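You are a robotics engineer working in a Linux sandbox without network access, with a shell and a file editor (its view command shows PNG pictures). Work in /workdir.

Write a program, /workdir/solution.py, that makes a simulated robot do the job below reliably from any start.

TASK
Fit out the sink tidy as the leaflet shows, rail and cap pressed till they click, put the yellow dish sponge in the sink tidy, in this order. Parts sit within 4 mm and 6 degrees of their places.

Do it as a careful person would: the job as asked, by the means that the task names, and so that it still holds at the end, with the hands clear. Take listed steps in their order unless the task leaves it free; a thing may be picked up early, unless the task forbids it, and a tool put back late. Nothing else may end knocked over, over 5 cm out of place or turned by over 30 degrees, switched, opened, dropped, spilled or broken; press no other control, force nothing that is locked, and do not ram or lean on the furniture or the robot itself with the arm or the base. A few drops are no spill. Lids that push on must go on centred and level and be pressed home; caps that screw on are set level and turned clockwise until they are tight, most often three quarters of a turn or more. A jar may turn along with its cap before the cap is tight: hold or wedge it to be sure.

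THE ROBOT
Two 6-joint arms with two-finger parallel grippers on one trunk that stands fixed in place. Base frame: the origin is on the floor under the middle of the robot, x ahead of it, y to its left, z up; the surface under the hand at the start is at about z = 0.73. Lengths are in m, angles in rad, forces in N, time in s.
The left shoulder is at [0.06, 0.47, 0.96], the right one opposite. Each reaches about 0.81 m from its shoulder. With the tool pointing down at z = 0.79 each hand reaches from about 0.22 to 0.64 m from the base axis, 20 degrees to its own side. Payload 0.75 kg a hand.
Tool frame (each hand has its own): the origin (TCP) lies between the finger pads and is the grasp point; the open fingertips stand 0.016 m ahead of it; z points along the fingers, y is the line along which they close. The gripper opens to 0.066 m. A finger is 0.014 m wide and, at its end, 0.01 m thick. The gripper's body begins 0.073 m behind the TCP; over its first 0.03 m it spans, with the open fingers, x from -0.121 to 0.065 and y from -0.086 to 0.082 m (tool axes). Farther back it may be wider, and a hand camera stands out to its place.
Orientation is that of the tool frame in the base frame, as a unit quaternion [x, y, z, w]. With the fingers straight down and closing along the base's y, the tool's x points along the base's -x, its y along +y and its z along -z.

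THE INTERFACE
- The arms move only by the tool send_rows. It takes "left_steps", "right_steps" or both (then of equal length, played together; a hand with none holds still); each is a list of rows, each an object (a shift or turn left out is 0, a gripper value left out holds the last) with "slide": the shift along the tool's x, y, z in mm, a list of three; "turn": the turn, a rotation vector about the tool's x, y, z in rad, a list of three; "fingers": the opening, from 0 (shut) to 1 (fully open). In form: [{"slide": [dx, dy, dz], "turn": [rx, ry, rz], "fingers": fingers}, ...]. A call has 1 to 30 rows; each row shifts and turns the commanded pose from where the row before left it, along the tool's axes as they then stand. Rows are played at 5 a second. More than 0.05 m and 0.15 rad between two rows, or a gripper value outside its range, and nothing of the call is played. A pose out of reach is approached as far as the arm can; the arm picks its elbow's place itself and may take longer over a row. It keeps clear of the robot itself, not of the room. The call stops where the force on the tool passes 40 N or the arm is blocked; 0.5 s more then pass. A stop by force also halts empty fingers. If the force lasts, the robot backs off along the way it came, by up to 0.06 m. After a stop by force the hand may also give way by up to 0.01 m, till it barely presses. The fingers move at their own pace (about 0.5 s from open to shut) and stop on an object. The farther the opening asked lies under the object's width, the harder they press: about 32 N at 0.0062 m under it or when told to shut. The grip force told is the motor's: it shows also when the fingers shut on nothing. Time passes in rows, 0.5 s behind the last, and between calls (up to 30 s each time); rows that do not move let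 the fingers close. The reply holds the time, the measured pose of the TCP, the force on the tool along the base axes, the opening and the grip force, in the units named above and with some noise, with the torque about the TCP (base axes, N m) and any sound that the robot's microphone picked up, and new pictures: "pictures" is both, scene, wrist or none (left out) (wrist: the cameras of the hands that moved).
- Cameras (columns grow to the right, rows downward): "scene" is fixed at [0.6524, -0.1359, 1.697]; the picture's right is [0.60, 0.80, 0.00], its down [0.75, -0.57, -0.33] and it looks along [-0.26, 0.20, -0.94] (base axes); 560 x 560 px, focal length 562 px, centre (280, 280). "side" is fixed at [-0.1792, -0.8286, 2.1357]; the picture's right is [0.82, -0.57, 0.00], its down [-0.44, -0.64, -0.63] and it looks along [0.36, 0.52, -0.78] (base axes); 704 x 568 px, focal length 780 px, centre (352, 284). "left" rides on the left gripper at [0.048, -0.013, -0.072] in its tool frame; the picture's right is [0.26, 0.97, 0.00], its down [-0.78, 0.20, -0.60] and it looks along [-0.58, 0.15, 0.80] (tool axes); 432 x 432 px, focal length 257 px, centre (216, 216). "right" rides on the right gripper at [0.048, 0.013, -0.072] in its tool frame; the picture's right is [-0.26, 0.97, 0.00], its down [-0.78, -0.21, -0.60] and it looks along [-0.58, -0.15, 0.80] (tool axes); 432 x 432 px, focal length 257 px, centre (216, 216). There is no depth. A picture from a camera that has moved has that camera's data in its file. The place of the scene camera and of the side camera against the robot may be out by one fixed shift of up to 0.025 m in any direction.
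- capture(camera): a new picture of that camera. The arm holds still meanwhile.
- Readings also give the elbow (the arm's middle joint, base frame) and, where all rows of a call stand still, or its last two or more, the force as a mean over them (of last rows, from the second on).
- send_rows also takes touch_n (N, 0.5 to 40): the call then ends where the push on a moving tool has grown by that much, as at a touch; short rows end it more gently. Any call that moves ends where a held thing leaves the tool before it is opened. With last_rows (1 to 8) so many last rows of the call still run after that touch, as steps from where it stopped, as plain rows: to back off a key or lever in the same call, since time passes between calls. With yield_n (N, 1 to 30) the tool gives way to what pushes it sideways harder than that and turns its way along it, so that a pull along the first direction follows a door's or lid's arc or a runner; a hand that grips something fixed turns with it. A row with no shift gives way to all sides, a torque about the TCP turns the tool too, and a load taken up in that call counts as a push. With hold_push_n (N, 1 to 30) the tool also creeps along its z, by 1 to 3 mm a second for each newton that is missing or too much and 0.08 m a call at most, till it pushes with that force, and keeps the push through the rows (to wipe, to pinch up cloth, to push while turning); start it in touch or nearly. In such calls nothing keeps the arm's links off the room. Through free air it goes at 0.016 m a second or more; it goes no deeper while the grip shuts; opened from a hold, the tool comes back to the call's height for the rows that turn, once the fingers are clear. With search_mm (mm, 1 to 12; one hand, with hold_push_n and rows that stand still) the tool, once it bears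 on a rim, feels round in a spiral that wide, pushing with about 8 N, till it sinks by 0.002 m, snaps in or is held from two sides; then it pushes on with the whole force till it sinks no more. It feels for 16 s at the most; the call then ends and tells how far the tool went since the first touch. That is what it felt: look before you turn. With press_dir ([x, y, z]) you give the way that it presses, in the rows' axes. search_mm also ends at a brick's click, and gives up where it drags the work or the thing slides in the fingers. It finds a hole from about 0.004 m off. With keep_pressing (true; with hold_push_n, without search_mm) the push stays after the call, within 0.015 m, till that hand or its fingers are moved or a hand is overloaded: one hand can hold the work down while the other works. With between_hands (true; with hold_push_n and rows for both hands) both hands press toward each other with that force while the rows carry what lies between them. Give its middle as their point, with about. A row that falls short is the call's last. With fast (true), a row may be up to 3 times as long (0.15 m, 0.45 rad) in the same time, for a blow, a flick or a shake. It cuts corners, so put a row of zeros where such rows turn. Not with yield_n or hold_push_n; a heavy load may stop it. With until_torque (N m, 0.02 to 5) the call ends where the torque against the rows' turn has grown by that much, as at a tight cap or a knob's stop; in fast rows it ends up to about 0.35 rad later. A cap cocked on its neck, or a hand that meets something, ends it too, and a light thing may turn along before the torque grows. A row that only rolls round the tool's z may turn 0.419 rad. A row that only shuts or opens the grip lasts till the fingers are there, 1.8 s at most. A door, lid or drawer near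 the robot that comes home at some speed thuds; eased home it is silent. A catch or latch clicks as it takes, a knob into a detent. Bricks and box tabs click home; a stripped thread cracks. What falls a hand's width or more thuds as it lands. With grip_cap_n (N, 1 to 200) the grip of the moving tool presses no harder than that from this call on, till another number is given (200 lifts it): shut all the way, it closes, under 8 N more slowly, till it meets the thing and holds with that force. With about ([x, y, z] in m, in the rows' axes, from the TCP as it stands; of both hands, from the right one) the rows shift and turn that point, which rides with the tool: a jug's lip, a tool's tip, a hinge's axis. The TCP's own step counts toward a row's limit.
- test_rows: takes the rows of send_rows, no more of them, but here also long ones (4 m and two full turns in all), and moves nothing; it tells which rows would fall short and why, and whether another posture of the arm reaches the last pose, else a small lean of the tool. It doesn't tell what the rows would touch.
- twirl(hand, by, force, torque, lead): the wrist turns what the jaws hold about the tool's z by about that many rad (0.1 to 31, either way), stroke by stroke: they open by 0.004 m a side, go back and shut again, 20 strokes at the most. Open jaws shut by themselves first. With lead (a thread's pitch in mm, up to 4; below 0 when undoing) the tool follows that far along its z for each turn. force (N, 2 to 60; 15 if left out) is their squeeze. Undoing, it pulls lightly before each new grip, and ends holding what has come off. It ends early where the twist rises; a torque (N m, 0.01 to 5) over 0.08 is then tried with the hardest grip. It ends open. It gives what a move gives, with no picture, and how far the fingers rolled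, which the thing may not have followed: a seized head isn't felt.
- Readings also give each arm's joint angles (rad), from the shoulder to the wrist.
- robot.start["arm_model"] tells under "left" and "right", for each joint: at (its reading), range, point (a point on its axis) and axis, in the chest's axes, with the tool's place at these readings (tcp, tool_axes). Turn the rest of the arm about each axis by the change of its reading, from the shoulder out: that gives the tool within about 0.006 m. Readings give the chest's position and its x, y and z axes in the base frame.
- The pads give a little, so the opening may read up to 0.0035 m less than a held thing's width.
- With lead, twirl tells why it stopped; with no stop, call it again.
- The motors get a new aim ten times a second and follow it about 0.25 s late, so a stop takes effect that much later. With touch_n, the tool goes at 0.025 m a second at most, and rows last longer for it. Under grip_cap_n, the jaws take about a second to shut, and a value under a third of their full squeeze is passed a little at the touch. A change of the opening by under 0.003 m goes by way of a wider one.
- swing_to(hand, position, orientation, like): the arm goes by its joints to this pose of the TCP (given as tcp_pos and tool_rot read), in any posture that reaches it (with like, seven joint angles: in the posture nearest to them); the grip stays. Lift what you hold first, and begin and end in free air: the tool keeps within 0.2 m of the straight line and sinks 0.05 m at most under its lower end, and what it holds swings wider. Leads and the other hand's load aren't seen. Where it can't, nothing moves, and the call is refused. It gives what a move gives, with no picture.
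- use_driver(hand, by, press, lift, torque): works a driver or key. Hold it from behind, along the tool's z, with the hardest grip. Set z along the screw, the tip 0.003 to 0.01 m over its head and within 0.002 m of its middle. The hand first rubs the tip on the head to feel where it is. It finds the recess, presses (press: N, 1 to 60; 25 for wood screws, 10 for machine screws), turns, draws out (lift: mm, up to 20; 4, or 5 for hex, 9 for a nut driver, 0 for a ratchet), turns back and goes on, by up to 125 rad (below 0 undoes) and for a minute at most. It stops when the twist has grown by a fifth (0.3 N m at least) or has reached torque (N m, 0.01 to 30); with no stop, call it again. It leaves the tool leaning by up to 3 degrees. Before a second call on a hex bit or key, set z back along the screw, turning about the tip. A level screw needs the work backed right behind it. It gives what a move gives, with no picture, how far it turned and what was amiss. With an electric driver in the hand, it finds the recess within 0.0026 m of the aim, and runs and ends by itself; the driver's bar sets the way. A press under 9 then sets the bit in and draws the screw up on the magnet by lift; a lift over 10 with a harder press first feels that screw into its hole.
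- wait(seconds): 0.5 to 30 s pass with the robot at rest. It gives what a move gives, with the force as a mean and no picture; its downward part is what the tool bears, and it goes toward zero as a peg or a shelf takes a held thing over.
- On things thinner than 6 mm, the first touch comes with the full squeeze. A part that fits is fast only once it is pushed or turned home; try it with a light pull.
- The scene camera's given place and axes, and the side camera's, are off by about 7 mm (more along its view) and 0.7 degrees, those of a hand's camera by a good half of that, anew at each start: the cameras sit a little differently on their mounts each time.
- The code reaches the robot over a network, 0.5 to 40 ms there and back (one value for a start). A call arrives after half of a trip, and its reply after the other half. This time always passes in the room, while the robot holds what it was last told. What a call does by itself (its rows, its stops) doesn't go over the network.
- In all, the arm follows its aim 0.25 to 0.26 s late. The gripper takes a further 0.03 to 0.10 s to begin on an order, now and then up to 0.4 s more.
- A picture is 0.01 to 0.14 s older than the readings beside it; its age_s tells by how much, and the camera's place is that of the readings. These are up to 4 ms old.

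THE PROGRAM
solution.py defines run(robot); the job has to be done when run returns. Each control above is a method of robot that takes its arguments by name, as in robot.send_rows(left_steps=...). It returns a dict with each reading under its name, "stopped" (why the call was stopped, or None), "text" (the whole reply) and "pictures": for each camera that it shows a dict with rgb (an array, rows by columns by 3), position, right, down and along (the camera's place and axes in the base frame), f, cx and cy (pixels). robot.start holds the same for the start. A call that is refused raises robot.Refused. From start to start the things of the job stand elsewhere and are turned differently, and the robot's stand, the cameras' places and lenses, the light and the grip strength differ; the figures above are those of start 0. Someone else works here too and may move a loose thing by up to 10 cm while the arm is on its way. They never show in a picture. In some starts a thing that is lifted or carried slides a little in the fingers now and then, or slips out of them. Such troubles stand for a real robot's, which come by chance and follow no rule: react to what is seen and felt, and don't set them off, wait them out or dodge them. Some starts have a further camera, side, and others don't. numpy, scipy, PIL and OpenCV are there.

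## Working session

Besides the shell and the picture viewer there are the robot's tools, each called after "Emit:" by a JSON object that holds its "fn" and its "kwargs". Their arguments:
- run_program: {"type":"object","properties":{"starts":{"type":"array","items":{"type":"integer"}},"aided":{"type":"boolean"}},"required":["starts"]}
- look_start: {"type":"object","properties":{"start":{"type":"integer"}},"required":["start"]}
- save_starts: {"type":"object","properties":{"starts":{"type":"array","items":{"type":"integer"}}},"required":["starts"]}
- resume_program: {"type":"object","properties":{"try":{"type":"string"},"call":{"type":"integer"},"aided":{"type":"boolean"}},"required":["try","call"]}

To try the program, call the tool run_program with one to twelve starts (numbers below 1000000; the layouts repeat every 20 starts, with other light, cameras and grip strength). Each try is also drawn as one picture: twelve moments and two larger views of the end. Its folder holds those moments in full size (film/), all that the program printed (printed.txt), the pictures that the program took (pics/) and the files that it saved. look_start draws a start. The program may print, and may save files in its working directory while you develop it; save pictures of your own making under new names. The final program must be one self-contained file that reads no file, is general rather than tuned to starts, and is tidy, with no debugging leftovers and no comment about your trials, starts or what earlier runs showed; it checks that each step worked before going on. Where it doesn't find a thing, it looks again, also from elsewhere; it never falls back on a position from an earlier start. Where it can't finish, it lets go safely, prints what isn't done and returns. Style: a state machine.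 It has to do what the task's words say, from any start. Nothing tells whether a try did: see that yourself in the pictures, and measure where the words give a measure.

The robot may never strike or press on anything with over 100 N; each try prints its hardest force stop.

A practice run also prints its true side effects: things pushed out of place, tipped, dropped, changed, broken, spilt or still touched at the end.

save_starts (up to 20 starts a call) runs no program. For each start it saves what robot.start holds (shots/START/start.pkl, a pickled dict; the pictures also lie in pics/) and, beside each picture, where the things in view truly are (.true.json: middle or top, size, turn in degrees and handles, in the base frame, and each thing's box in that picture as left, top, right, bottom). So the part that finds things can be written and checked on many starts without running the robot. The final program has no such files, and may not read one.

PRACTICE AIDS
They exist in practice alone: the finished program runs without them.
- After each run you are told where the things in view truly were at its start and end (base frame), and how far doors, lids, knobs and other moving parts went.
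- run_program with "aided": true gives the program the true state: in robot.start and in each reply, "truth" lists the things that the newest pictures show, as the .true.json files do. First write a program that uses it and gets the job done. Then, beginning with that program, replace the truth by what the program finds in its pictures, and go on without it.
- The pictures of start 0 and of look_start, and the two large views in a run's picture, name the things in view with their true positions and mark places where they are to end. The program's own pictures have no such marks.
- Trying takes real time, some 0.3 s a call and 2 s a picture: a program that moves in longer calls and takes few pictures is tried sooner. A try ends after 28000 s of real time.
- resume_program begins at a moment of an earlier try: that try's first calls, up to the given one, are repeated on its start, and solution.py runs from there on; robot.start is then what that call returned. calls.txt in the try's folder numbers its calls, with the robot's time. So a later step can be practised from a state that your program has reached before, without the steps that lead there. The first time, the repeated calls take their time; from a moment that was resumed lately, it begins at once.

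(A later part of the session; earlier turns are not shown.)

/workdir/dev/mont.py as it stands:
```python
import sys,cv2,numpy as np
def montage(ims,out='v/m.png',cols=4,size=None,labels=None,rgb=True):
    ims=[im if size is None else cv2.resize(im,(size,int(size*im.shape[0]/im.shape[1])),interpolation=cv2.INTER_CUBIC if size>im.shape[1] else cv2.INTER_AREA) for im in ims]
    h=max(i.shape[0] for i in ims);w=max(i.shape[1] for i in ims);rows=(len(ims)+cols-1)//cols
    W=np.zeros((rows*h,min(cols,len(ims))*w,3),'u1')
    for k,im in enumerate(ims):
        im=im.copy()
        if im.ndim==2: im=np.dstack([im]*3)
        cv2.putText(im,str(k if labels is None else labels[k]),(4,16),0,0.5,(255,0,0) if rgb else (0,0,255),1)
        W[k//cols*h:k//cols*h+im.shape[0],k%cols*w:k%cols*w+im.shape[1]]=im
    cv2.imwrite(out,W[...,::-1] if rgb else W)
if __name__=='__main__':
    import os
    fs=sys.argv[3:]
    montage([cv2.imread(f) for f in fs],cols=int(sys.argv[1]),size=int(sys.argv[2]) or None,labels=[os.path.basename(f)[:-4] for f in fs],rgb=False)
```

```bash
cd /workdir && ./lg 026_start68 0 250 'support (tidy|block)' | tail -n 70; cat dev/l2.py; cat dev/l3.py
```

```text
177 sink 2.00 [-0.1 0.5 2.7 0.2 -0.2 0.3]
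177 STATE judge bottle right
179   look#31 right
179    seen [-0.1 -0.1 2.3 -0.2 -0.4 0.1]
179 STATE release bottle right
181 STATE check bottle right
184   refind cap 0 23 0.00
184   refind cap 0.12 23 0.00
184   look#32 right scene
184 RESULT bottle True [0.4 -0.1 1.5 0.4 0.4 0.2]
184 STATE choose bottle right
187   look#33 scene
189 direct cap 1.89 right
189 STATE approach cap right
194   refind cap 0 20 0.00
194   refind cap 0.12 20 0.00
194   support cap 41/0
194   loose hands 0.00 0.00
194   refind cap 0 41 0.00
194   refind cap 0.12 41 0.00
194   look#34 right scene
194 STATE choose cap right
197   look#35 scene
197 STATE inspect cap right
197 watch right 1.23
202   look#36 scene right
202 STATE choose cap right
205   look#37 scene
207 direct cap 1.89 right
207 STATE approach cap right
212   refind cap 0 19 0.00
212   refind cap 0.12 19 0.00
212   support cap 41/0
212   loose hands 0.00 0.00
212   refind cap 0 41 0.00
212   refind cap 0.12 41 0.00
212   look#38 right scene
212 STATE choose cap right
215   look#39 scene
215 STATE inspect cap right
215 watch right 1.38
221   look#40 scene right
221 STATE choose cap right
225   look#41 scene
227 direct cap 1.89 right
227 STATE approach cap right
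232   refind cap 0 19 0.00
232   refind cap 0.12 19 0.00
232   support cap 41/0
232   loose hands 0.00 0.00
232   refind cap 0 41 0.00
232   refind cap 0.12 41 0.00
232   look#42 right scene
232 STATE choose cap right
235   look#43 scene
235 STATE inspect cap right
235 watch right 1.40
240   look#44 scene right
240 STATE choose cap right
243   look#45 scene
245 direct cap 1.88 right
245 STATE approach cap right
250   refind cap 0 20 0.00
250   refind cap 0.12 20 0.00
250   support cap 41/0
250   loose hands 0.00 0.00
250   refind cap 0 41 0.00
250   refind cap 0.12 41 0.00
250   look#46 right scene
250 STATE choose cap right
# l2.py run:look:cam:name ... zoom on things
exec(open("/workdir/dev/lib.py").read())
ims=[];lab=[]
for a in sys.argv[1:]:
    r,k,c,n=a.split(':');B,V,d=load_look(r,int(k))
    for v in V:
        if v.name[0] in c: outlines(B,v);ims.append(crop(v,B.pose(n),SHAPES[n],420,1.15));lab.append('%s %s %s'%(r[-7:],k,v.name))
montage(ims,cols=4,labels=lab)
# l3.py run:look:cam ... whole pictures
exec(open("/workdir/dev/lib.py").read())
ims=[];lab=[]
for a in sys.argv[1:]:
    r,k,c=a.split(':');B,V,d=load_look(r,int(k))
    for v in V:
        if v.name[0] in c: outlines(B,v,B.trackable());ims.append(draw(v,2));lab.append(a)
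montage(ims,cols=min(3,len(ims)),size=1500//min(3,max(2,len(ims))),labels=lab)
```

```bash
cd /workdir && cat src/g_find.py; cat src/c_models.py
```

```text
# ---------------------------------------------------------------- searching a picture for a thing

WORK_AREA = ((0.14, 0.82), (-0.62, 0.62))
TELLTALE = {"tidy": BLUE, "grid": BLACK, "rail": BLACK, "block": WOOD, "bottle": ORANGE, "cap": BLACK, "brush": WOOD,
            "sponge": YELLOW, "bowl": RIM, "leaflet": INK}
HUES = {ORANGE: (0, 0.71), WOOD: (0.62, 0.96), YELLOW: (0.94, 2)}
ROUND = ("bottle", "cap", "brush", "bowl")
UPRIGHT = np.eye(4)
TOPPLED = {"grid": [rx(17 * DEG), rx(-17 * DEG), ry(11 * DEG), ry(-11 * DEG)], "rail": [rx(88 * DEG), rx(107 * DEG), rx(70 * DEG)],
           "bottle": [ry(90 * DEG)], "cap": [ry(90 * DEG), ry(135 * DEG)], "brush": [ry(95 * DEG)],
           "sponge": [rx(90 * DEG), rx(-90 * DEG), rx(25 * DEG), rx(-25 * DEG), ry(18 * DEG), ry(-18 * DEG)]}
ENOUGH = 12


def resting(name, R):
    """The pose of a thing that is turned by R and set down with its middle over the origin."""
    points = SHAPES[name].points @ R.T
    return pose(R, np.r_[-(points.min(0) + points.max(0))[:2] / 2, -points[:, 2].min()])


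def rests_of(name):
    """The ways in which a thing may lie after a fall."""
    return [UPRIGHT] * (name != "rail") + [resting(name, R) for R in TOPPLED.get(name, ())]


class Stencil:
    """Points within and just around a thing's telltale colour, as it rests in a given way."""

    def __init__(self, name, rest):
        shape, cell = SHAPES[name], 1.5 * MM
        points = apply(rest, shape.points)
        self.margin = {"tidy": 7, "block": 5, "sponge": 5, "bowl": 4, "leaflet": 7}.get(name, 3) * MM
        low, high = points.min(0) - 3 * self.margin, points.max(0) + 3 * self.margin
        x, y = np.mgrid[low[0]:high[0]:cell, low[1]:high[1]:cell]
        rays = np.c_[x.ravel(), y.ravel(), np.full(x.size, -5.0)]
        depth, solid = shape.cast(apply(inv(rest), 5 * UP), rays @ rest[:3, :3])
        mask = (np.isfinite(depth) & (shape.material[solid] == TELLTALE[name])).reshape(x.shape)
        z = np.where(np.isfinite(depth), 5 - 5 * depth, 0).reshape(x.shape)
        inward = distance_transform_edt(mask) * cell
        outward, nearest = distance_transform_edt(~mask, return_indices=True)
        edge = min(self.margin, 0.7 * inward.max())
        within = evenly(np.argwhere((inward >= edge) & (inward <= 2 * edge + cell)))
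        beside = evenly(np.argwhere(abs(outward * cell - 1.4 * self.margin) < cell / 2))
        within, beside = tuple(within.T), tuple(beside.T)
        closest = tuple(nearest[:, beside[0], beside[1]])
        self.within = np.c_[x[within], y[within], z[within]]
        self.top = np.c_[x[beside], y[beside], z[beside] if name == "leaflet" else maximum_filter(z * mask, 9)[closest]]
        self.normal = np.c_[x[beside] - x[closest], y[beside] - y[closest]]
        coloured = points[shape.edges[shape.material[shape.owner] == TELLTALE[name]].ravel()]
        self.foot = self.top[:, 2] if name == "leaflet" else np.full(len(self.top), coloured[:, 2].min())


def evenly(items, count=48):
    return items[np.random.default_rng(0).permutation(len(items))[np.arange(count) % len(items)]]


def cue(view, scene, name):
    """How much each pixel speaks for the named thing, leaving out what other things explain."""
    material, colour = TELLTALE[name], view.rgb / view.white.astype("f4")
    if material == RIM:
        grey = cv2.GaussianBlur(colour[..., 1], (0, 0), 0.8)
        fits = ramp(np.hypot(*np.gradient(grey)), 0.01, 0.06)
    elif material == BLUE:
        fits = ramp(coldness(colour), 0.03, 0.06)
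    else:
        fits = looks_like(colour)[..., material]
    if material in HUES:
        green = (colour[..., 1] + 0.02) / (colour[..., 0] + 0.02)
        fits *= ramp(np.minimum(green - HUES[material][0], HUES[material][1] - green), -0.04, 0.04)
    fits = np.ascontiguousarray(fits, "f4")
    for key, (shape, T) in scene.items():
        if key != name:
            for k in np.flatnonzero(np.isin(shape.material, (material, FINGER, MASK, INK))):
                points = apply(T, shape.points[np.unique(shape.edges[shape.owner == k])])
                if view.depth(points).min() > 0.005:
                    cv2.fillConvexPoly(fits, cv2.convexHull(view.project(points).round().astype("i4")), 0.3)
    return np.pad(fits, 1, constant_values=0.3)


def at_pixels(fits, pixels):
    pixels = np.clip(pixels.round().astype(int) + 1, 0, np.array(fits.shape[::-1]) - 1)
    return fits[pixels[..., 1], pixels[..., 0]]


def search(view, fits, name, rest, area, count=3):
    """The best few (score, pose) of a thing resting in a given way within an area of the table."""
    stencil = Stencil(name, rest)

    def lookup(points):
        return at_pixels(fits, view.project(points))
    anchor = stencil.within[0]
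    (low, high), step = np.transpose(area), 0.8 * stencil.margin
    (x0, y0), (x1, y1) = low - norm(anchor[:2]), high + norm(anchor[:2])
    spots = np.mgrid[x0:x1:step, y0:y1:step].reshape(2, -1).T
    spots = np.c_[spots, np.full(len(spots), TABLE_Z + anchor[2])]
    upright = tilt_of(rest) < 0.1
    turns = np.arange(0, np.pi if upright else 2 * np.pi, stencil.margin / SHAPES[name].radius)
    turns = [0.0] if upright and name in ROUND else np.arange(-0.3, 0.3, 0.04) if name == "leaflet" else turns
    spots = spots if name in ("bowl", "leaflet") else spots[lookup(spots) > 0.5]
    found = []
    for yaw in turns:
        R = rz(yaw)
        origins = spots - R @ anchor
        origins = origins[np.all((origins[:, :2] > low) & (origins[:, :2] < high), axis=1)]
        score = np.zeros(len(origins))
        for k in range(0, 48, 8):
            part = slice(k, k + 8)
            beside = origins[:, None] + stencil.top[part] @ R.T
            facing = (view.T[:2, 3] - origins[:, :2]) @ (stencil.normal[part] @ R[:2, :2].T).T > 0
            beside[..., 2] = np.where(facing, TABLE_Z + stencil.foot[part], beside[..., 2])
            score += (lookup(origins[:, None] + stencil.within[part] @ R.T) - lookup(beside)).sum(1)
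            keep = score > 0.2 * (k + 4)
            origins, score = origins[keep], score[keep]
        found += [(score[i] / 48, pose(R, origins[i]) @ rest) for i in np.argsort(-score)[:20]]
    best = []
    for score, T in sorted(found, key=lambda f: -f[0]):
        if len(best) < count and all(norm(T[:3, 3] - other[:3, 3]) > 0.025 for _, other in best):
            best.append((score, T))
    return best


def around(T, reach):
    return [(max(x - reach, low), min(x + reach, high)) for x, (low, high) in zip(T[:2, 3], WORK_AREA)]


def align(belief, view):
    """Turns a hand camera that is unsure of its aim until the things in sight fall on their colours."""
    view.T = belief.pose(view.name + " camera")
    scene, outlines, rows = belief.scene(view), {}, []
    for name in belief.trackable():
        outline = Outline(view, list(scene.values()), list(scene).index(name))
        outline.keep(outline.plain & (outline.inner == TELLTALE[name]))
        if len(outline.pixel) >= 6 and belief.parent[name] != view.name:
            points = apply(scene[name][1], outline.local).repeat(2, 0)
            rows.append(belief.pixel_jacobian(view, name, points, np.tile(np.eye(2), (len(outline.pixel), 1))))
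            outlines[name] = outline
    if not rows:
        return
    J = np.vstack(rows)
    swings = J @ np.linalg.cholesky(belief.P)
    variances, modes = np.linalg.eigh(swings.T @ swings)
    ways, sigma = (swings @ modes[:, -6:]).T, np.sqrt(2 * variances[-1] / len(J))
    if sigma < 2.5:
        return
    cues = {name: cue(view, scene, name) for name in outlines}
    best, random = np.zeros((1, 6)), np.random.default_rng(0)
    for scale in (1.3, 0.8, 0.5, 0.3, 0.18, 0.1):
        trials = np.vstack([best, random.choice(best, 500) + scale * random.normal(size=(500, 6))])
        moves, score, blur = (trials @ ways).reshape(len(trials), -1, 2), 0, max(1.0, 0.3 * scale * sigma)
        for name, outline in outlines.items():
            fits, count = cv2.GaussianBlur(cues[name], (0, 0), blur), len(outline.pixel)
            for side in (-1, 1):
                spots = outline.pixel + moves[:, :count] + side * 1.5 * blur * outline.normal
                score -= side * at_pixels(fits, spots).sum(1) / np.sqrt(count)
            moves = moves[:, count:]
        best = trials[np.argsort(0.02 * np.square(trials).sum(1) - score)[:8]]
    belief.refine(lambda: [(J, best[0] @ ways, np.full(len(J), 1.3 / len(J)))], 1)
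    view.T = belief.pose(view.name + " camera")


def discover(belief, views, name, area=WORK_AREA, rests=(UPRIGHT,), holders=()):
    """Searches views for a thing, loose or in holders given as (thing, pose on it); tells whether it was found."""
    guesses = [(0.9, base, local, None, spread((1, 1, 0.5), (1.5, 0.5, 0.5))) for base, local in holders if base in belief.things]
    fallen = len(rests) > 1
    for view in views:
        view.T = belief.pose(view.name + " camera")
        fits = cue(view, belief.scene(view), name)
        for rest in rests:
            level = rest is UPRIGHT and name != "sponge"
            sigma = spread((60, 60, 0.3), (0.15, 0.15, 15)) if level else spread((60, 60, 3), (4, 4, 15))
            for score, T in search(view, fits, name, rest, area):
                guesses += [(score, None, T @ spin, view, sigma) for spin in spins(2 if name == "tidy" else 1)]
                ray = view.T[:3, 3] - apply(T, SHAPES[name].middle)
                guesses += [(score - 0.06, None, shift(ray * height / ray[2]) @ T, view, spread((60, 60, 8), (10, 10, 15)))
                            for height in (0.008, 0.024, 0.04) if fallen and len(views) > 1]
    before, best, merit = belief.save(), None, 0
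    for score, base, T, view, sigma in sorted(guesses, key=lambda guess: -guess[0])[:40 if fallen else 5]:
        if score < (0.2 if name == "bowl" else 0.4) or score + 2 < merit:
            break
        belief.hang(name, base, T, sigma)
        if view:
            belief.pin(view, name, T)
        count, share = (99, 1) if name in ("bowl", "leaflet") else belief.fit(views, [name]).get(name, (0, 0))
        note("  guess", name, base, view and view.name, score, apply(belief.pose(name), SHAPES[name].middle), tilt_of(belief.pose(name)) / DEG, count, share) if fallen and share > 0.5 else 0  # dev
        if count >= 8 and share > 0.6 and score + 2 * share > merit:
            best, merit = belief.save(), score + 2 * share
        belief.restore(before)
    belief.restore(best or before)
    return best is not None


def overall(support):
    return sum(count * share for count, share in support.values()) / max(1, sum(count for count, _ in support.values()))


def refind(belief, views, name):
    """Tries the old place of a thing, then its close surroundings, then a search; tells whether one of them fits."""
    before, T = belief.save(), belief.pose(name)
    wider = spread((5, 1, 5), (4, 8, 4)) if belief.parent[name] in HANDS else spread((5, 5, 0), (0, 0, 4))
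    best, merit = None, 0.45
    for margin, sigma in ((0, np.zeros(6)), (0.12, wider)):
        belief.loosen(name, sigma)
        count, share = belief.fit(views, [name]).get(name, (0, 0))
        note("  refind", name, margin, count, share)  # dev
        if count >= ENOUGH and share - margin > merit:
            best, merit = belief.save(), share - margin
        belief.restore(before)
    if merit < 0.55 and belief.parent[name] is None and views[0].name == "scene":
        if tilt_of(T) < 0.2 and discover(belief, views, name, around(T, 0.13)):
            note("  moved", name, gap(T, belief.pose(name)) / spread(1, 1))  # dev
            return True
    belief.restore(best or before)
    return best is not None


def doubtful(support):
    return [name for name, (count, share) in support.items() if count >= ENOUGH and share < 0.62]


def track(belief, views):
    """Brings the belief up to date with new pictures; tells for each thing in sight whether it was found."""
    start, names = belief.save(), belief.trackable()
    far, close = ([view for view in views if (view.name in HANDS) == near] for near in (False, True))

    def attempt(sigma):
        belief.restore(start)
        for view in close:
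            belief.loosen(view.name, sigma)
            align(belief, view)
        return belief.save(), belief.fit(views, names)
    aligned, support = attempt(np.zeros(6))
    note("  support", *["%s %d/%d" % (n, c, 100 * s) for n, (c, s) in support.items()])  # dev
    if doubtful(support) and far and close:
        belief.restore(start)
        return {**track(belief, far), **track(belief, close)}
    if doubtful(support) and close:
        looser = attempt(spread(5, 1.2))
        note("  loose hands", overall(support), overall(looser[1]))  # dev
        if overall(looser[1]) > overall(support) + 0.15:
            aligned, support = looser
    found = {name: True for name, (count, _) in support.items() if count >= ENOUGH}
    if doubtful(support):
        belief.restore(aligned)
        belief.fit(views, [name for name in names if name not in doubtful(support)])
        found.update({name: refind(belief, views, name) for name in doubtful(support)})
    return found


def unroll(belief, views):
    """Tries whether the rail is turned about its bar or held leg, by how exactly other cameras see the rest of it."""
    before, parent, local = belief.save(), belief.parent["rail"], belief.local["rail"]
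    grip, pivot, most = inv(local)[0, 3], shift(0, 0, 0.1146), 60
    if parent in HANDS and abs(grip) > 0.06:
        pivot, most = pose(ry(np.pi / 2), (np.copysign(0.075, grip), 0, 0)), 180
    best, merit = before, 0
    for roll in np.array(sorted(range(-most, most + 1, 4), key=abs)) * DEG:
        if roll:
            belief.hang("rail", parent, local @ pivot @ pose(rx(roll)) @ inv(pivot), spread((1, 0.5, 1), (1.5, 1, 1)))
        belief.fit(views, ["rail"])
        outlines = [view.outlines["rail"] for view in views if view.name != parent and "rail" in view.outlines]
        marks = [mark for outline in outlines for mark in
                 (outline.quality * np.exp(-outline.offset ** 2))[norm(apply(inv(pivot), outline.local)[:, 1:], axis=1) > 0.02]]
        score = sum(marks) / max(len(marks), 30) - 0.1 * bool(roll) - 0.09 * abs(roll) / (most * DEG)
        if score > merit:
            best, merit = belief.save() if roll else before, score
        belief.restore(before)
        if merit > max(0.55 - abs(roll) / 2, 0.36):
            break
    belief.restore(best)
    note("  unroll", merit, rotvec(inv(local) @ belief.local["rail"]) / DEG)  # dev
# ---------------------------------------------------------------- the things, in mm

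def tidy_solids():
    """Origin under the middle of the body; x points to the pockets, y to the sockets."""
    rings = [rounded(124.8, 62.2, 4, 0), rounded(128, 65.7, 5, 32.1), rounded(128, 65.7, 5, 34.1),
             rounded(126.8, 64.5, 3.8, 35.1), rounded(122.3, 59.7, 1.5, 1.5), rounded(124, 61.7, 1, 35.1)]
    pieces = [[4 * k + j for j in range(4)] for k in range(4)] + [[4 * k + 3, (4 * k + 4) % 16] for k in range(4)]
    solids = [(BLUE, np.vstack([ring[piece] for ring in rings])) for piece in pieces]
    solids += [(BLUE, box(-123, 123, -60, 60, 1.5, 5)),
               (BLUE, box(62.3, 65.9, -61, 61, 1, 34.2)), (RIM, box(62.3, 65.9, -57, 57, 34.2, 34.25)),
               (BLUE, box(64.1, 124, -1.8, 1.8, 1, 34.2)), (RIM, box(68, 120, -1.8, 1.8, 34.2, 34.25))]
    for x in (-106.2, 44.0):
        solids += [(BLUE, turned([(9, 0), (9, 34.3)], x, 73.6, 16)), (HOLE, turned([(4.2, 34.3), (4.2, 34.35)], x, 73.6, 16))]
    return solids


def grid_solids():
    solids = [(STEEL, box(-89.1, 89.1, -57.5, 57.5, 3.3, 4.8))]
    for s in (1, -1):
        solids += [(SLOT, box(x - 1.5, x + 1.5, s * 5.2, s * 48.9, 4.8, 4.85)) for x in np.linspace(-70, 70, 11)]
        tab = [rounded(5.8 - e, 18 - e, 3.5 - e, z, s * 87) for e, z in ((2, 41.8), (0, 43.8), (0, 57.1), (2, 59.1))]
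        solids += [(BLACK, np.vstack(tab)), (MASK, box(s * 84, s * 87, -16, 16, 4.8, 41.8))]
    return solids


def rail_solids():
    """Origin midway between the feet of the legs."""
    bend = [(58.7 + 16.3 * np.cos(a), 98.3 + 16.3 * np.sin(a)) for a in np.linspace(0, np.pi / 2, 4)]
    wire = [(75, 0)] + bend + [(44.8, 114.6)]
    return [(BLACK, rod((-44.8, 0, 114.6), (44.8, 0, 114.6), 7.2))] + [
        (CHROME, rod((s * a[0], 0, a[1]), (s * b[0], 0, b[1]), 3.7, 12)) for s in (1, -1) for a, b in zip(wire, wire[1:])]


def bowl_solids():
    bands = ((STEEL, ((98, 0), (94, 0), (123, 73), (119, 73))), (RIM, ((124, 73), (118, 73), (124, 74), (118, 74))))
    return [(material, MM * np.array([(r * np.cos(b), r * np.sin(b), z) for b in (a, a + np.pi / 12) for r, z in band]))
            for a in np.arange(24) * np.pi / 12 for material, band in bands]


def leaflet_solids():
    """A card that leans back from its lower edge, with the larger drawings on it."""
    lean = ry(-60 * DEG).T
    drawing = np.array([(h, y, z) for h, y in ((3, 45), (25, 18), (0, -45), (-27, -18)) for z in (0, 0.5)])
    centres = ((196, 152), (187, 52), (176, -49), (182, -150), (52, 53), (60, -50), (64, -151))
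    return [(PALE, box(0, 306, -210, 210, -3, 0) @ lean)] + [(INK, MM * (drawing + (h, y, 0)) @ lean) for h, y in centres]


def finger_solids(side, across=(-1.1, 8.8), thickness=1.6):
    """In the tool frame, with the pad at y = 0."""
    tip = [(x, y, 15.6) for x in across for y in (-0.1, thickness)]
    middle = [(x, y, -25) for x in (-15.3, 17) for y in (3.7, 19)]
    root = [(x, y, z) for x, z, ys in ((25, -37, (5, 19)), (30, -49, (6, 25)), (-26, -56, (7, 24)), (10, -67, (8, 24)))
            for y in ys]
    return [(FINGER, MM * np.array(tip + middle) * [1, side, 1]), (MASK, MM * np.array(middle + root) * [1, side, 1])]


SHAPES = {name: Shape(solids) for name, solids in {
    "tidy": tidy_solids(),
    "grid": grid_solids(),
    "rail": rail_solids(),
    "block": [(WOOD, box(-94.5, 94.5, -24.8, 24.8, 0, 39.3))],
    "bottle": [(ORANGE, turned([(23.5, 0), (25.7, 3), (25.7, 37.2)])), (PALE, turned([(25.7, 37.2), (25.7, 71.6)])),
               (ORANGE, turned([(25.7, 71.6), (25.7, 78.1), (23.8, 83.5), (14.4, 92.8)])),
               (ORANGE, turned([(13.8, 92.8), (13.8, 96.9)], n=16)),
               (ORANGE, turned([(9.2, 96.9), (9.2, 105.1), (8, 106.3)], n=16))],
    "cap": [(BLACK, turned([(13.6, 0), (13.6, 16.6), (12.6, 17.6)])), (BLACK, turned([(4.5, 17.6), (3.8, 26.4)], n=12))],
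    "brush": [(BRISTLE, turned([(24.6, 0), (20.8, 23.7)])),
              (WOOD, turned([(20.8, 23.7), (22.8, 26.7), (22.8, 35.8), (12.4, 43.4)])),
              (WOOD, turned([(12.4, 48.8), (18.7, 56.6), (18.6, 72.1), (11.6, 77), (4, 78)])),
              (MASK, turned([(12, 43.4), (12, 48.8)], n=12))],
    "sponge": [(YELLOW, box(-43, 43, -27, 27, 7, 32)), (MASK, box(-43, 43, -27, 27, 0, 7))],
    "bowl": bowl_solids(),
    "leaflet": leaflet_solids(),
    "stand": [(MASK, box(-60, 178, -640, 640, 790, 833))],
    "finger+": finger_solids(1),
    "finger-": finger_solids(-1),
    "gripper": [(MASK, np.vstack([box(-22, 22, -86, 86, -102, -73), box(-32, 32, -32, 32, -102, -76)])),
                (MASK, box(-121, -20, -28, 28, -145, -73)), (MASK, box(-38, 34, -38, 38, -230, -90))],
    "lens": [(MASK, box(36, 66, -26, 26, -98, -71))],
    "forearm": [(MASK, box(-30, 300, -38, 38, -30, 30))],
    "upper arm": [(MASK, box(-35, 35, -45, 45, -30, 330))],
}.items()}
PADDED = {name: Shape(finger_solids(side, (-7, 8.8), 10)) for name, side in (("finger+", 1), ("finger-", -1))}
```

```bash
cd /workdir && ./py dev/l2.py 026_start68:34:sr:cap 026_start68:36:sr:cap 026_start68:40:sr:cap 026_start68:32:sr:cap && cp v/m.png v/m1.png && ./py dev/l3.py 026_start68:34:sr 026_start68:36:r; ./lg 026_start68 0 400 | grep -i 'cap' | head -30
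```

```text
14   support tidy 344/97 block 107/99 rail 75/80 sponge 44/100 grid 32/85 bottle 18/100 cap 29/0
14   support tidy 17/100 block 48/97 rail 52/80 sponge 22/95 grid 7/100 bottle 20/95 cap 29/0
14   refind cap 0 29 0.00
14   refind cap 0.12 29 0.00
20   support tidy 153/99 block 68/100 rail 20/70 sponge 22/100 grid 114/97 brush 14/92 cap 18/0
20   support tidy 129/100 block 23/100 rail 21/71 sponge 22/100 grid 27/100 brush 14/92 cap 19/0
20   refind cap 0 19 0.00
20   refind cap 0.12 19 0.00
42   support tidy 118/99 block 88/68 rail 35/82 sponge 22/100 grid 117/100 cap 29/0
42   support tidy 117/99 block 23/100 rail 35/82 sponge 22/100 grid 25/100 cap 29/0
42   refind cap 0 29 0.00
42   refind cap 0.12 29 0.00
51   support tidy 118/97 block 68/57 rail 36/80 sponge 22/100 grid 118/98 brush 2/100 cap 29/0
51   support tidy 119/97 block 24/100 rail 36/80 sponge 22/100 grid 25/100 brush 2/100 cap 29/0
51   refind cap 0 29 0.00
51   refind cap 0.12 29 0.00
59   support tidy 119/99 block 64/57 rail 35/85 sponge 22/100 grid 107/87 brush 2/100 cap 29/0
59   support tidy 119/99 block 23/100 rail 35/85 sponge 22/100 grid 25/96 brush 2/100 cap 29/0
59   refind cap 0 29 0.00
59   refind cap 0.12 29 0.00
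63   support tidy 170/94 block 48/100 rail 53/84 sponge 22/100 grid 108/87 bottle 19/100 cap 29/0
63   support tidy 12/91 block 48/100 rail 52/86 sponge 22/100 grid 24/100 bottle 19/100 cap 29/0
63   refind cap 0 29 0.00
63   refind cap 0.12 29 0.00
80   support tidy 271/98 block 48/100 rail 52/86 sponge 22/100 grid 94/96 bottle 27/100 cap 29/0
80   support tidy 46/95 block 48/100 rail 52/86 sponge 22/100 grid 20/100 bottle 27/100 cap 29/0
80   refind cap 0 29 0.00
80   refind cap 0.12 29 0.00
111   support tidy 206/90 block 66/100 rail 187/91 sponge 15/100 grid 75/100 bottle 18/94 cap 29/0
111   support tidy 49/100 block 66/100 rail 22/90 sponge 15/100 grid 30/100 bottle 18/94 cap 29/0
```

View /workdir/v/m1.png

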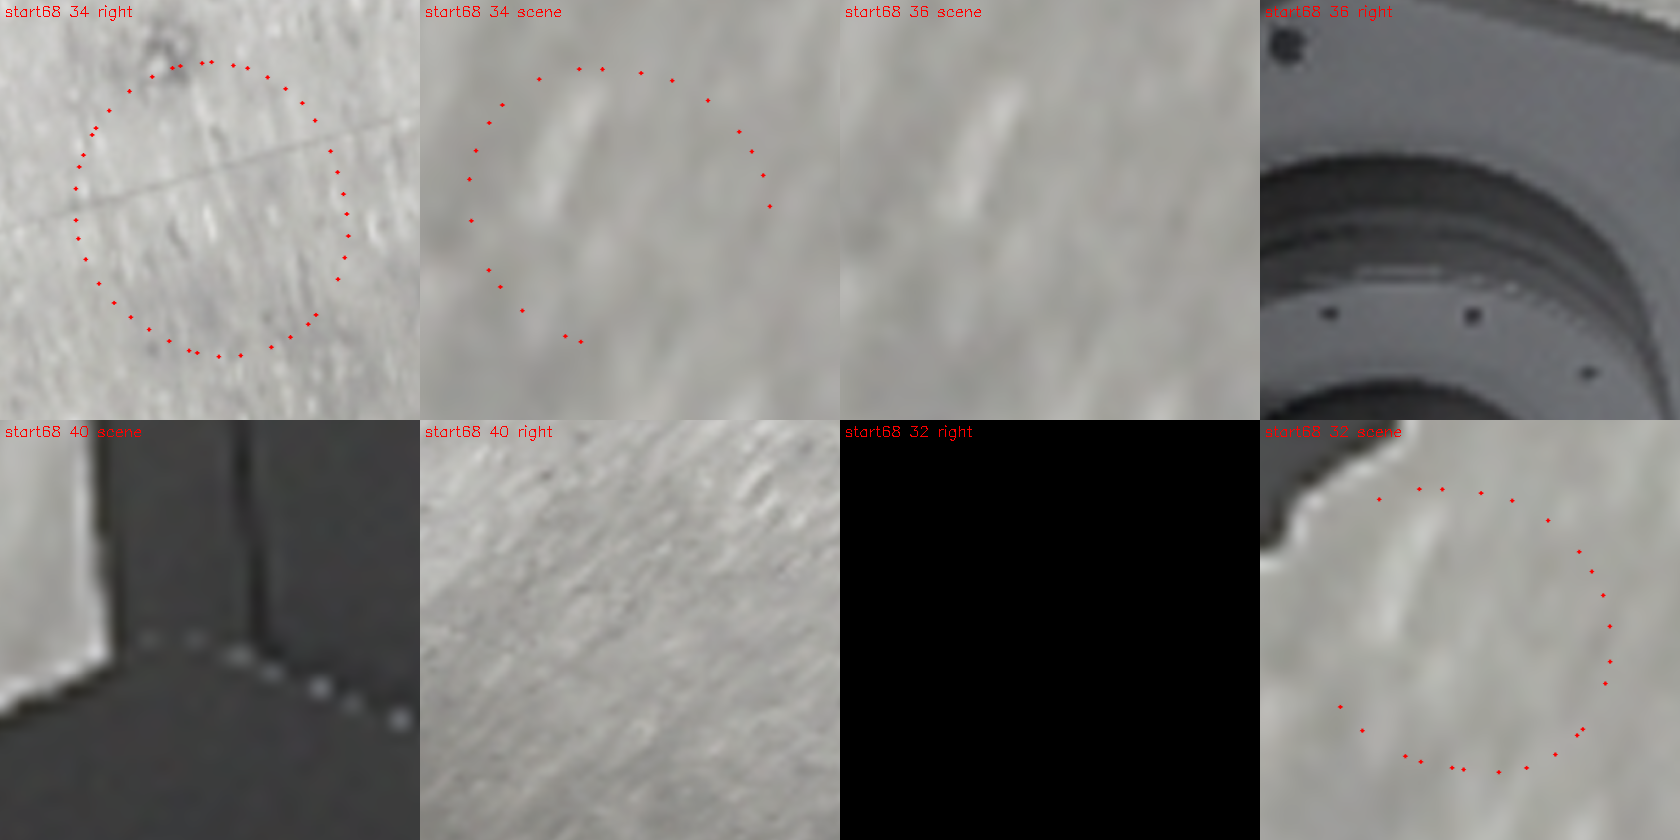

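View /workdir/v/m.png

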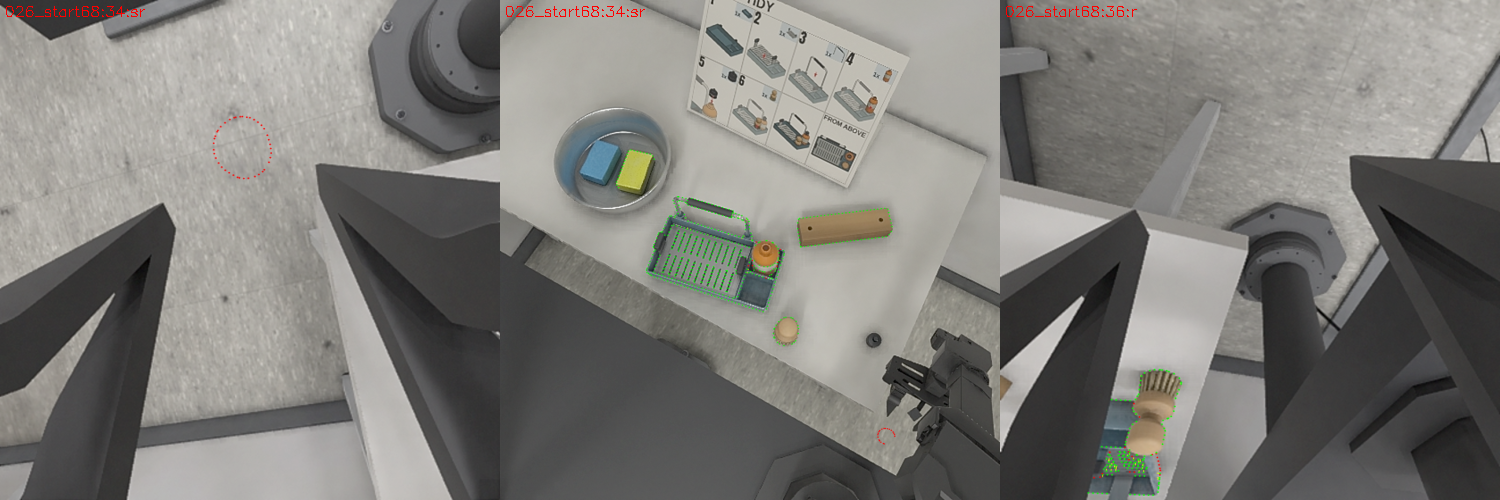

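```bash
cd /workdir && head -20 runs/026_start68/log.txt | cut -c1-200; ./py dev/l3.py 026_start68:0:slr 026_start68:1:s; cat dev/lib.py; cat dev/tail.py
```

```text
0 0s STATE survey grid left
5 5s STATE seek grid left
9 6s   support
9 6s   support tidy 169/91 block 74/100 rail 90/93 sponge 33/56 grid 51/90 bottle 72/98 brush 35/94
9 6s   loose hands 0.92 0.91
9 6s   refind sponge 0 34 0.58
9 6s   refind sponge 0.12 33 0.49
9 6s   look#0 scene left right
9 6s STATE calibrate grid left
9 6s watch right 1.34
14 19s   support tidy 344/97 block 107/99 rail 75/80 sponge 44/100 grid 32/85 bottle 18/100 cap 29/0
14 19s   support tidy 17/100 block 48/97 rail 52/80 sponge 22/95 grid 7/100 bottle 20/95 cap 29/0
14 19s   refind cap 0 29 0.00
14 19s   refind cap 0.12 29 0.00
14 19s   support tidy 326/96 block 59/100 rail 22/68 sponge 22/100 grid 27/85
14 19s   look#1 scene right
15 24s watch right 1.25
20 30s   support tidy 153/99 block 68/100 rail 20/70 sponge 22/100 grid 114/97 brush 14/92 cap 18/0
20 30s   support tidy 129/100 block 23/100 rail 21/71 sponge 22/100 grid 27/100 brush 14/92 cap 19/0
20 30s   refind cap 0 19 0.00
import sys,pickle,json,glob,os,time
sys.path.insert(0,'/workdir/dev')
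for f in sorted(glob.glob('/workdir/src/*.py')): exec(compile(open(f).read(),f,'exec'))
from mont import montage
np.set_printoptions(precision=2,suppress=True,linewidth=200)
def truth(s):
    T={};sp={}
    for f in glob.glob(f'/workdir/shots/{s%20}/pics/*.true.json'):
        for t in json.load(open(f))['things']:
            if 'centre' in t and 'yaw' in t: T[t['name']]=on_table(*t['centre'][:2],t['yaw']*DEG)
            if 'corners' in t:
                c=np.array(t['corners']);d=max([c[1]-c[0],c[2]-c[1]],key=norm);sp[t['centre'][1]]=on_table(*t['centre'][:2],np.arctan2(d[1],d[0]))@shift(0,0,.004)
    R=dict(tidy=T['sink tidy']@shift(0,-.008,0),grid=T['drain grid'],bottle=T['soap bottle'],cap=T['soap cap'],brush=T['pot brush'],rail=T['cloth rail']@shift(0,0,.008),block=T['cloth rail'],sponge=sp[min(sp)])

    if 'steel bowl' in T: R['bowl']=T['steel bowl']
    if 'leaflet' in T: R['leaflet']=T['leaflet']@pose(rz(np.pi/2))@shift(-.0965,0,0)
    return R
def shot(s): return pickle.load(open(f'/workdir/shots/{s}/start.pkl','rb'))
def wire(im,v,shape,T,z,col=(0,255,0)):
    P=v.project(apply(T,shape.points));d=v.depth(apply(T,shape.points))
    for a,b in shape.edges:
        if min(d[a],d[b])>.02: cv2.line(im,tuple(np.int32((P[a]+.5)*z)),tuple(np.int32((P[b]+.5)*z)),col,1,cv2.LINE_AA)
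def draw(v,z=2,gam=.7):
    im=cv2.resize(np.uint8(255*(v.rgb/255.)**gam),None,fx=z,fy=z,interpolation=cv2.INTER_CUBIC)
    for o in getattr(v,'outlines',{}).values():
        for p,q,w in zip(o.pixel,o.target,o.quality):
            P=lambda p:tuple(np.int32(((p+.5)*z-.5)*8))
            if w>0: cv2.line(im,P(p),P(q),(255,255,0),1,cv2.LINE_AA,3)
            cv2.circle(im,P(p),7,(0,255,0) if w>0 else (255,0,0),-1,cv2.LINE_AA,3)
    return im
def parked(s):
    log=pickle.load(open('/workdir/runs/%s_start%d/log.pkl'%('011' if s<10 else '012',s),'rb'))
    return log[0],log[3],{c:p for r in log[4:] for c,p in r['pictures'].items()}
def crop(v,T,shape,size=420,pad=1.25,gam=.8):
    c=v.project(apply(T,shape.middle));r=max(12,shape.radius*v.f/v.depth(apply(T,shape.middle))*pad);z=size/(2*r)
    M=np.array([[z,0,size/2-z*c[0]],[0,z,size/2-z*c[1]]])
    im=cv2.warpAffine(np.uint8(255*np.clip(v.rgb/v.white*.75,0,1)**gam),M,(size,size),flags=cv2.INTER_CUBIC)
    P=lambda p:tuple(np.int32(np.clip(M@np.r_[p,1],-1e4,1e4)*8))
    for o in getattr(v,'outlines',{}).values():
        for p,q,w,d in zip(o.pixel,o.target,o.quality,o.offset):
            if w>0: cv2.line(im,P(p),P(q),(255,255,0),1,cv2.LINE_AA,3)
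            cv2.circle(im,P(p),12,(255,0,0) if w==0 else (0,255,0) if abs(d)<1.2 else (255,255,0),-1,cv2.LINE_AA,3)
    return im
def note(*a): print(*a)
def rundir(r): return sorted(glob.glob('/workdir/runs/%s*'%r))[0]
def load_look(r,k,when='after'):
    d=pickle.load(open(rundir(r)+'/look%03d.pkl'%k,'rb'));B=Belief.__new__(Belief);B.restore(d[when]);V=[]
    for x in d['views']:
        v=View.__new__(View);vars(v).update(x);V.append(v)
        if when=='before': v.T=B.pose(v.name+' camera')
    return B,V,d
def outlines(B,v,names=None,reach=2.5):
    sc=B.scene(v);v.outlines={}
    for k in names or [n for n in B.things if n not in('stand','leaflet')]:
        o=Outline(v,list(sc.values()),list(sc).index(k))
        if len(o.pixel)>5: v.outlines[k]=o.match(v,reach)
def zoom(v,p,r,size=400,gam=.8,dots=True):
    class S: middle=np.zeros(3);radius=r
    if not dots:
        keep=getattr(v,'outlines',{});v.outlines={};im=crop(v,shift(p),S,size,1,gam);v.outlines=keep;return im
    return crop(v,shift(p),S,size,1,gam)


import pickle, time
np.set_printoptions(precision=1, suppress=True, linewidth=200)
DEV = dict(t=0.0, n=0, look=0, truth={}, log=None, t0=time.time())
def fmt(a):
    if isinstance(a, (float, np.floating)): return '%.2f' % a
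    if isinstance(a, np.ndarray): return '[' + ' '.join(('%.3f' if abs(a).max() < .9 and a.size < 6 else '%.1f') % x for x in a.ravel()) + ']'
    return str(a)
def note(*a):
    if DEV['log'] is None: DEV['log'] = open('log.txt', 'w')
    print('%d %.0fs' % (DEV['n'], DEV['t']), *map(fmt, a), file=DEV['log'], flush=True)
def note_error():
    import traceback; note(traceback.format_exc())
def note_before(job, views):
    DEV['before'] = job.belief.save()
TRUE = {'sink tidy': ('tidy', (0, 8, 18)), 'drain grid': ('grid', (0, 0, 30)), 'cloth rail': ('rail', (0, 0, 61)), 'soap bottle': ('bottle', (0, 0, 53.5)),
        'soap cap': ('cap', (0, 0, 13.3)), 'pot brush': ('brush', (0, 0, 39)), 'rail block': ('block', (0, 0, 20))}
def note_after(job, views):
    B = job.belief; out = []
    for name, t in DEV['truth'].items():
        if name in TRUE and TRUE[name][0] in B.things and 'centre' in t:
            n, c = TRUE[name]
            if job.step is None or n in (job.step.name, job.step.base):
                out += [n, (apply(B.pose(n), MM * np.array(c)) - t['centre']) / MM, '%.0f' % (0 if n in ROUND else wrap(yaw_of(B.pose(n)) - t['yaw'] * DEG, np.pi) / DEG)]
    DEV['truth'] = {}
    note('  look#%d' % DEV['look'], *[v.name for v in views], *out)
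    pickle.dump(dict(before=DEV.pop('before', None), after=B.save(), step=job.step and job.step.name, hand=job.hand, seat=job.seat,
                     views=[{k: x for k, x in vars(v).items() if k != 'outlines'} for v in views]), open('look%03d.pkl' % DEV['look'], 'wb'))
    DEV['look'] += 1
robot_keys = {'stopped', 'text', 'time_s', 'chest position', 'chest axes', 'pictures', 'truth', 'stops so far', 'taken'}
class Spy:
    def __init__(s, robot): s.r = robot; s.start = robot.start; s.Refused = robot.Refused; s.calls = []
    def __getattr__(s, k):
        def call(**kw):
            r = getattr(s.r, k)(**kw); DEV['n'] += 1; DEV['t'] = r.get('time_s', DEV['t'])
            tr = r.get('truth')
            if tr:
                for t in (tr['things'] if isinstance(tr, dict) and 'things' in tr else tr): DEV['truth'][t['name']] = t
            if r.get('stopped'): note('STOPPED', r['stopped'])
            for key in r:
                if key not in robot_keys and not key.startswith(('left', 'right')): note('TEXT', key, str(r[key])[:200])
            s.calls.append((k, kw, {a: b for a, b in r.items() if a != 'pictures'}))
            return r
        return call
plain_run = run
def run(robot):
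    spy = Spy(robot)
    try: plain_run(spy)
    except Exception:
        import traceback; note(traceback.format_exc()); raise
    finally:
        pickle.dump(spy.calls, open('calls.pkl', 'wb')); note('END real %.0fs' % (time.time() - DEV['t0']))
```

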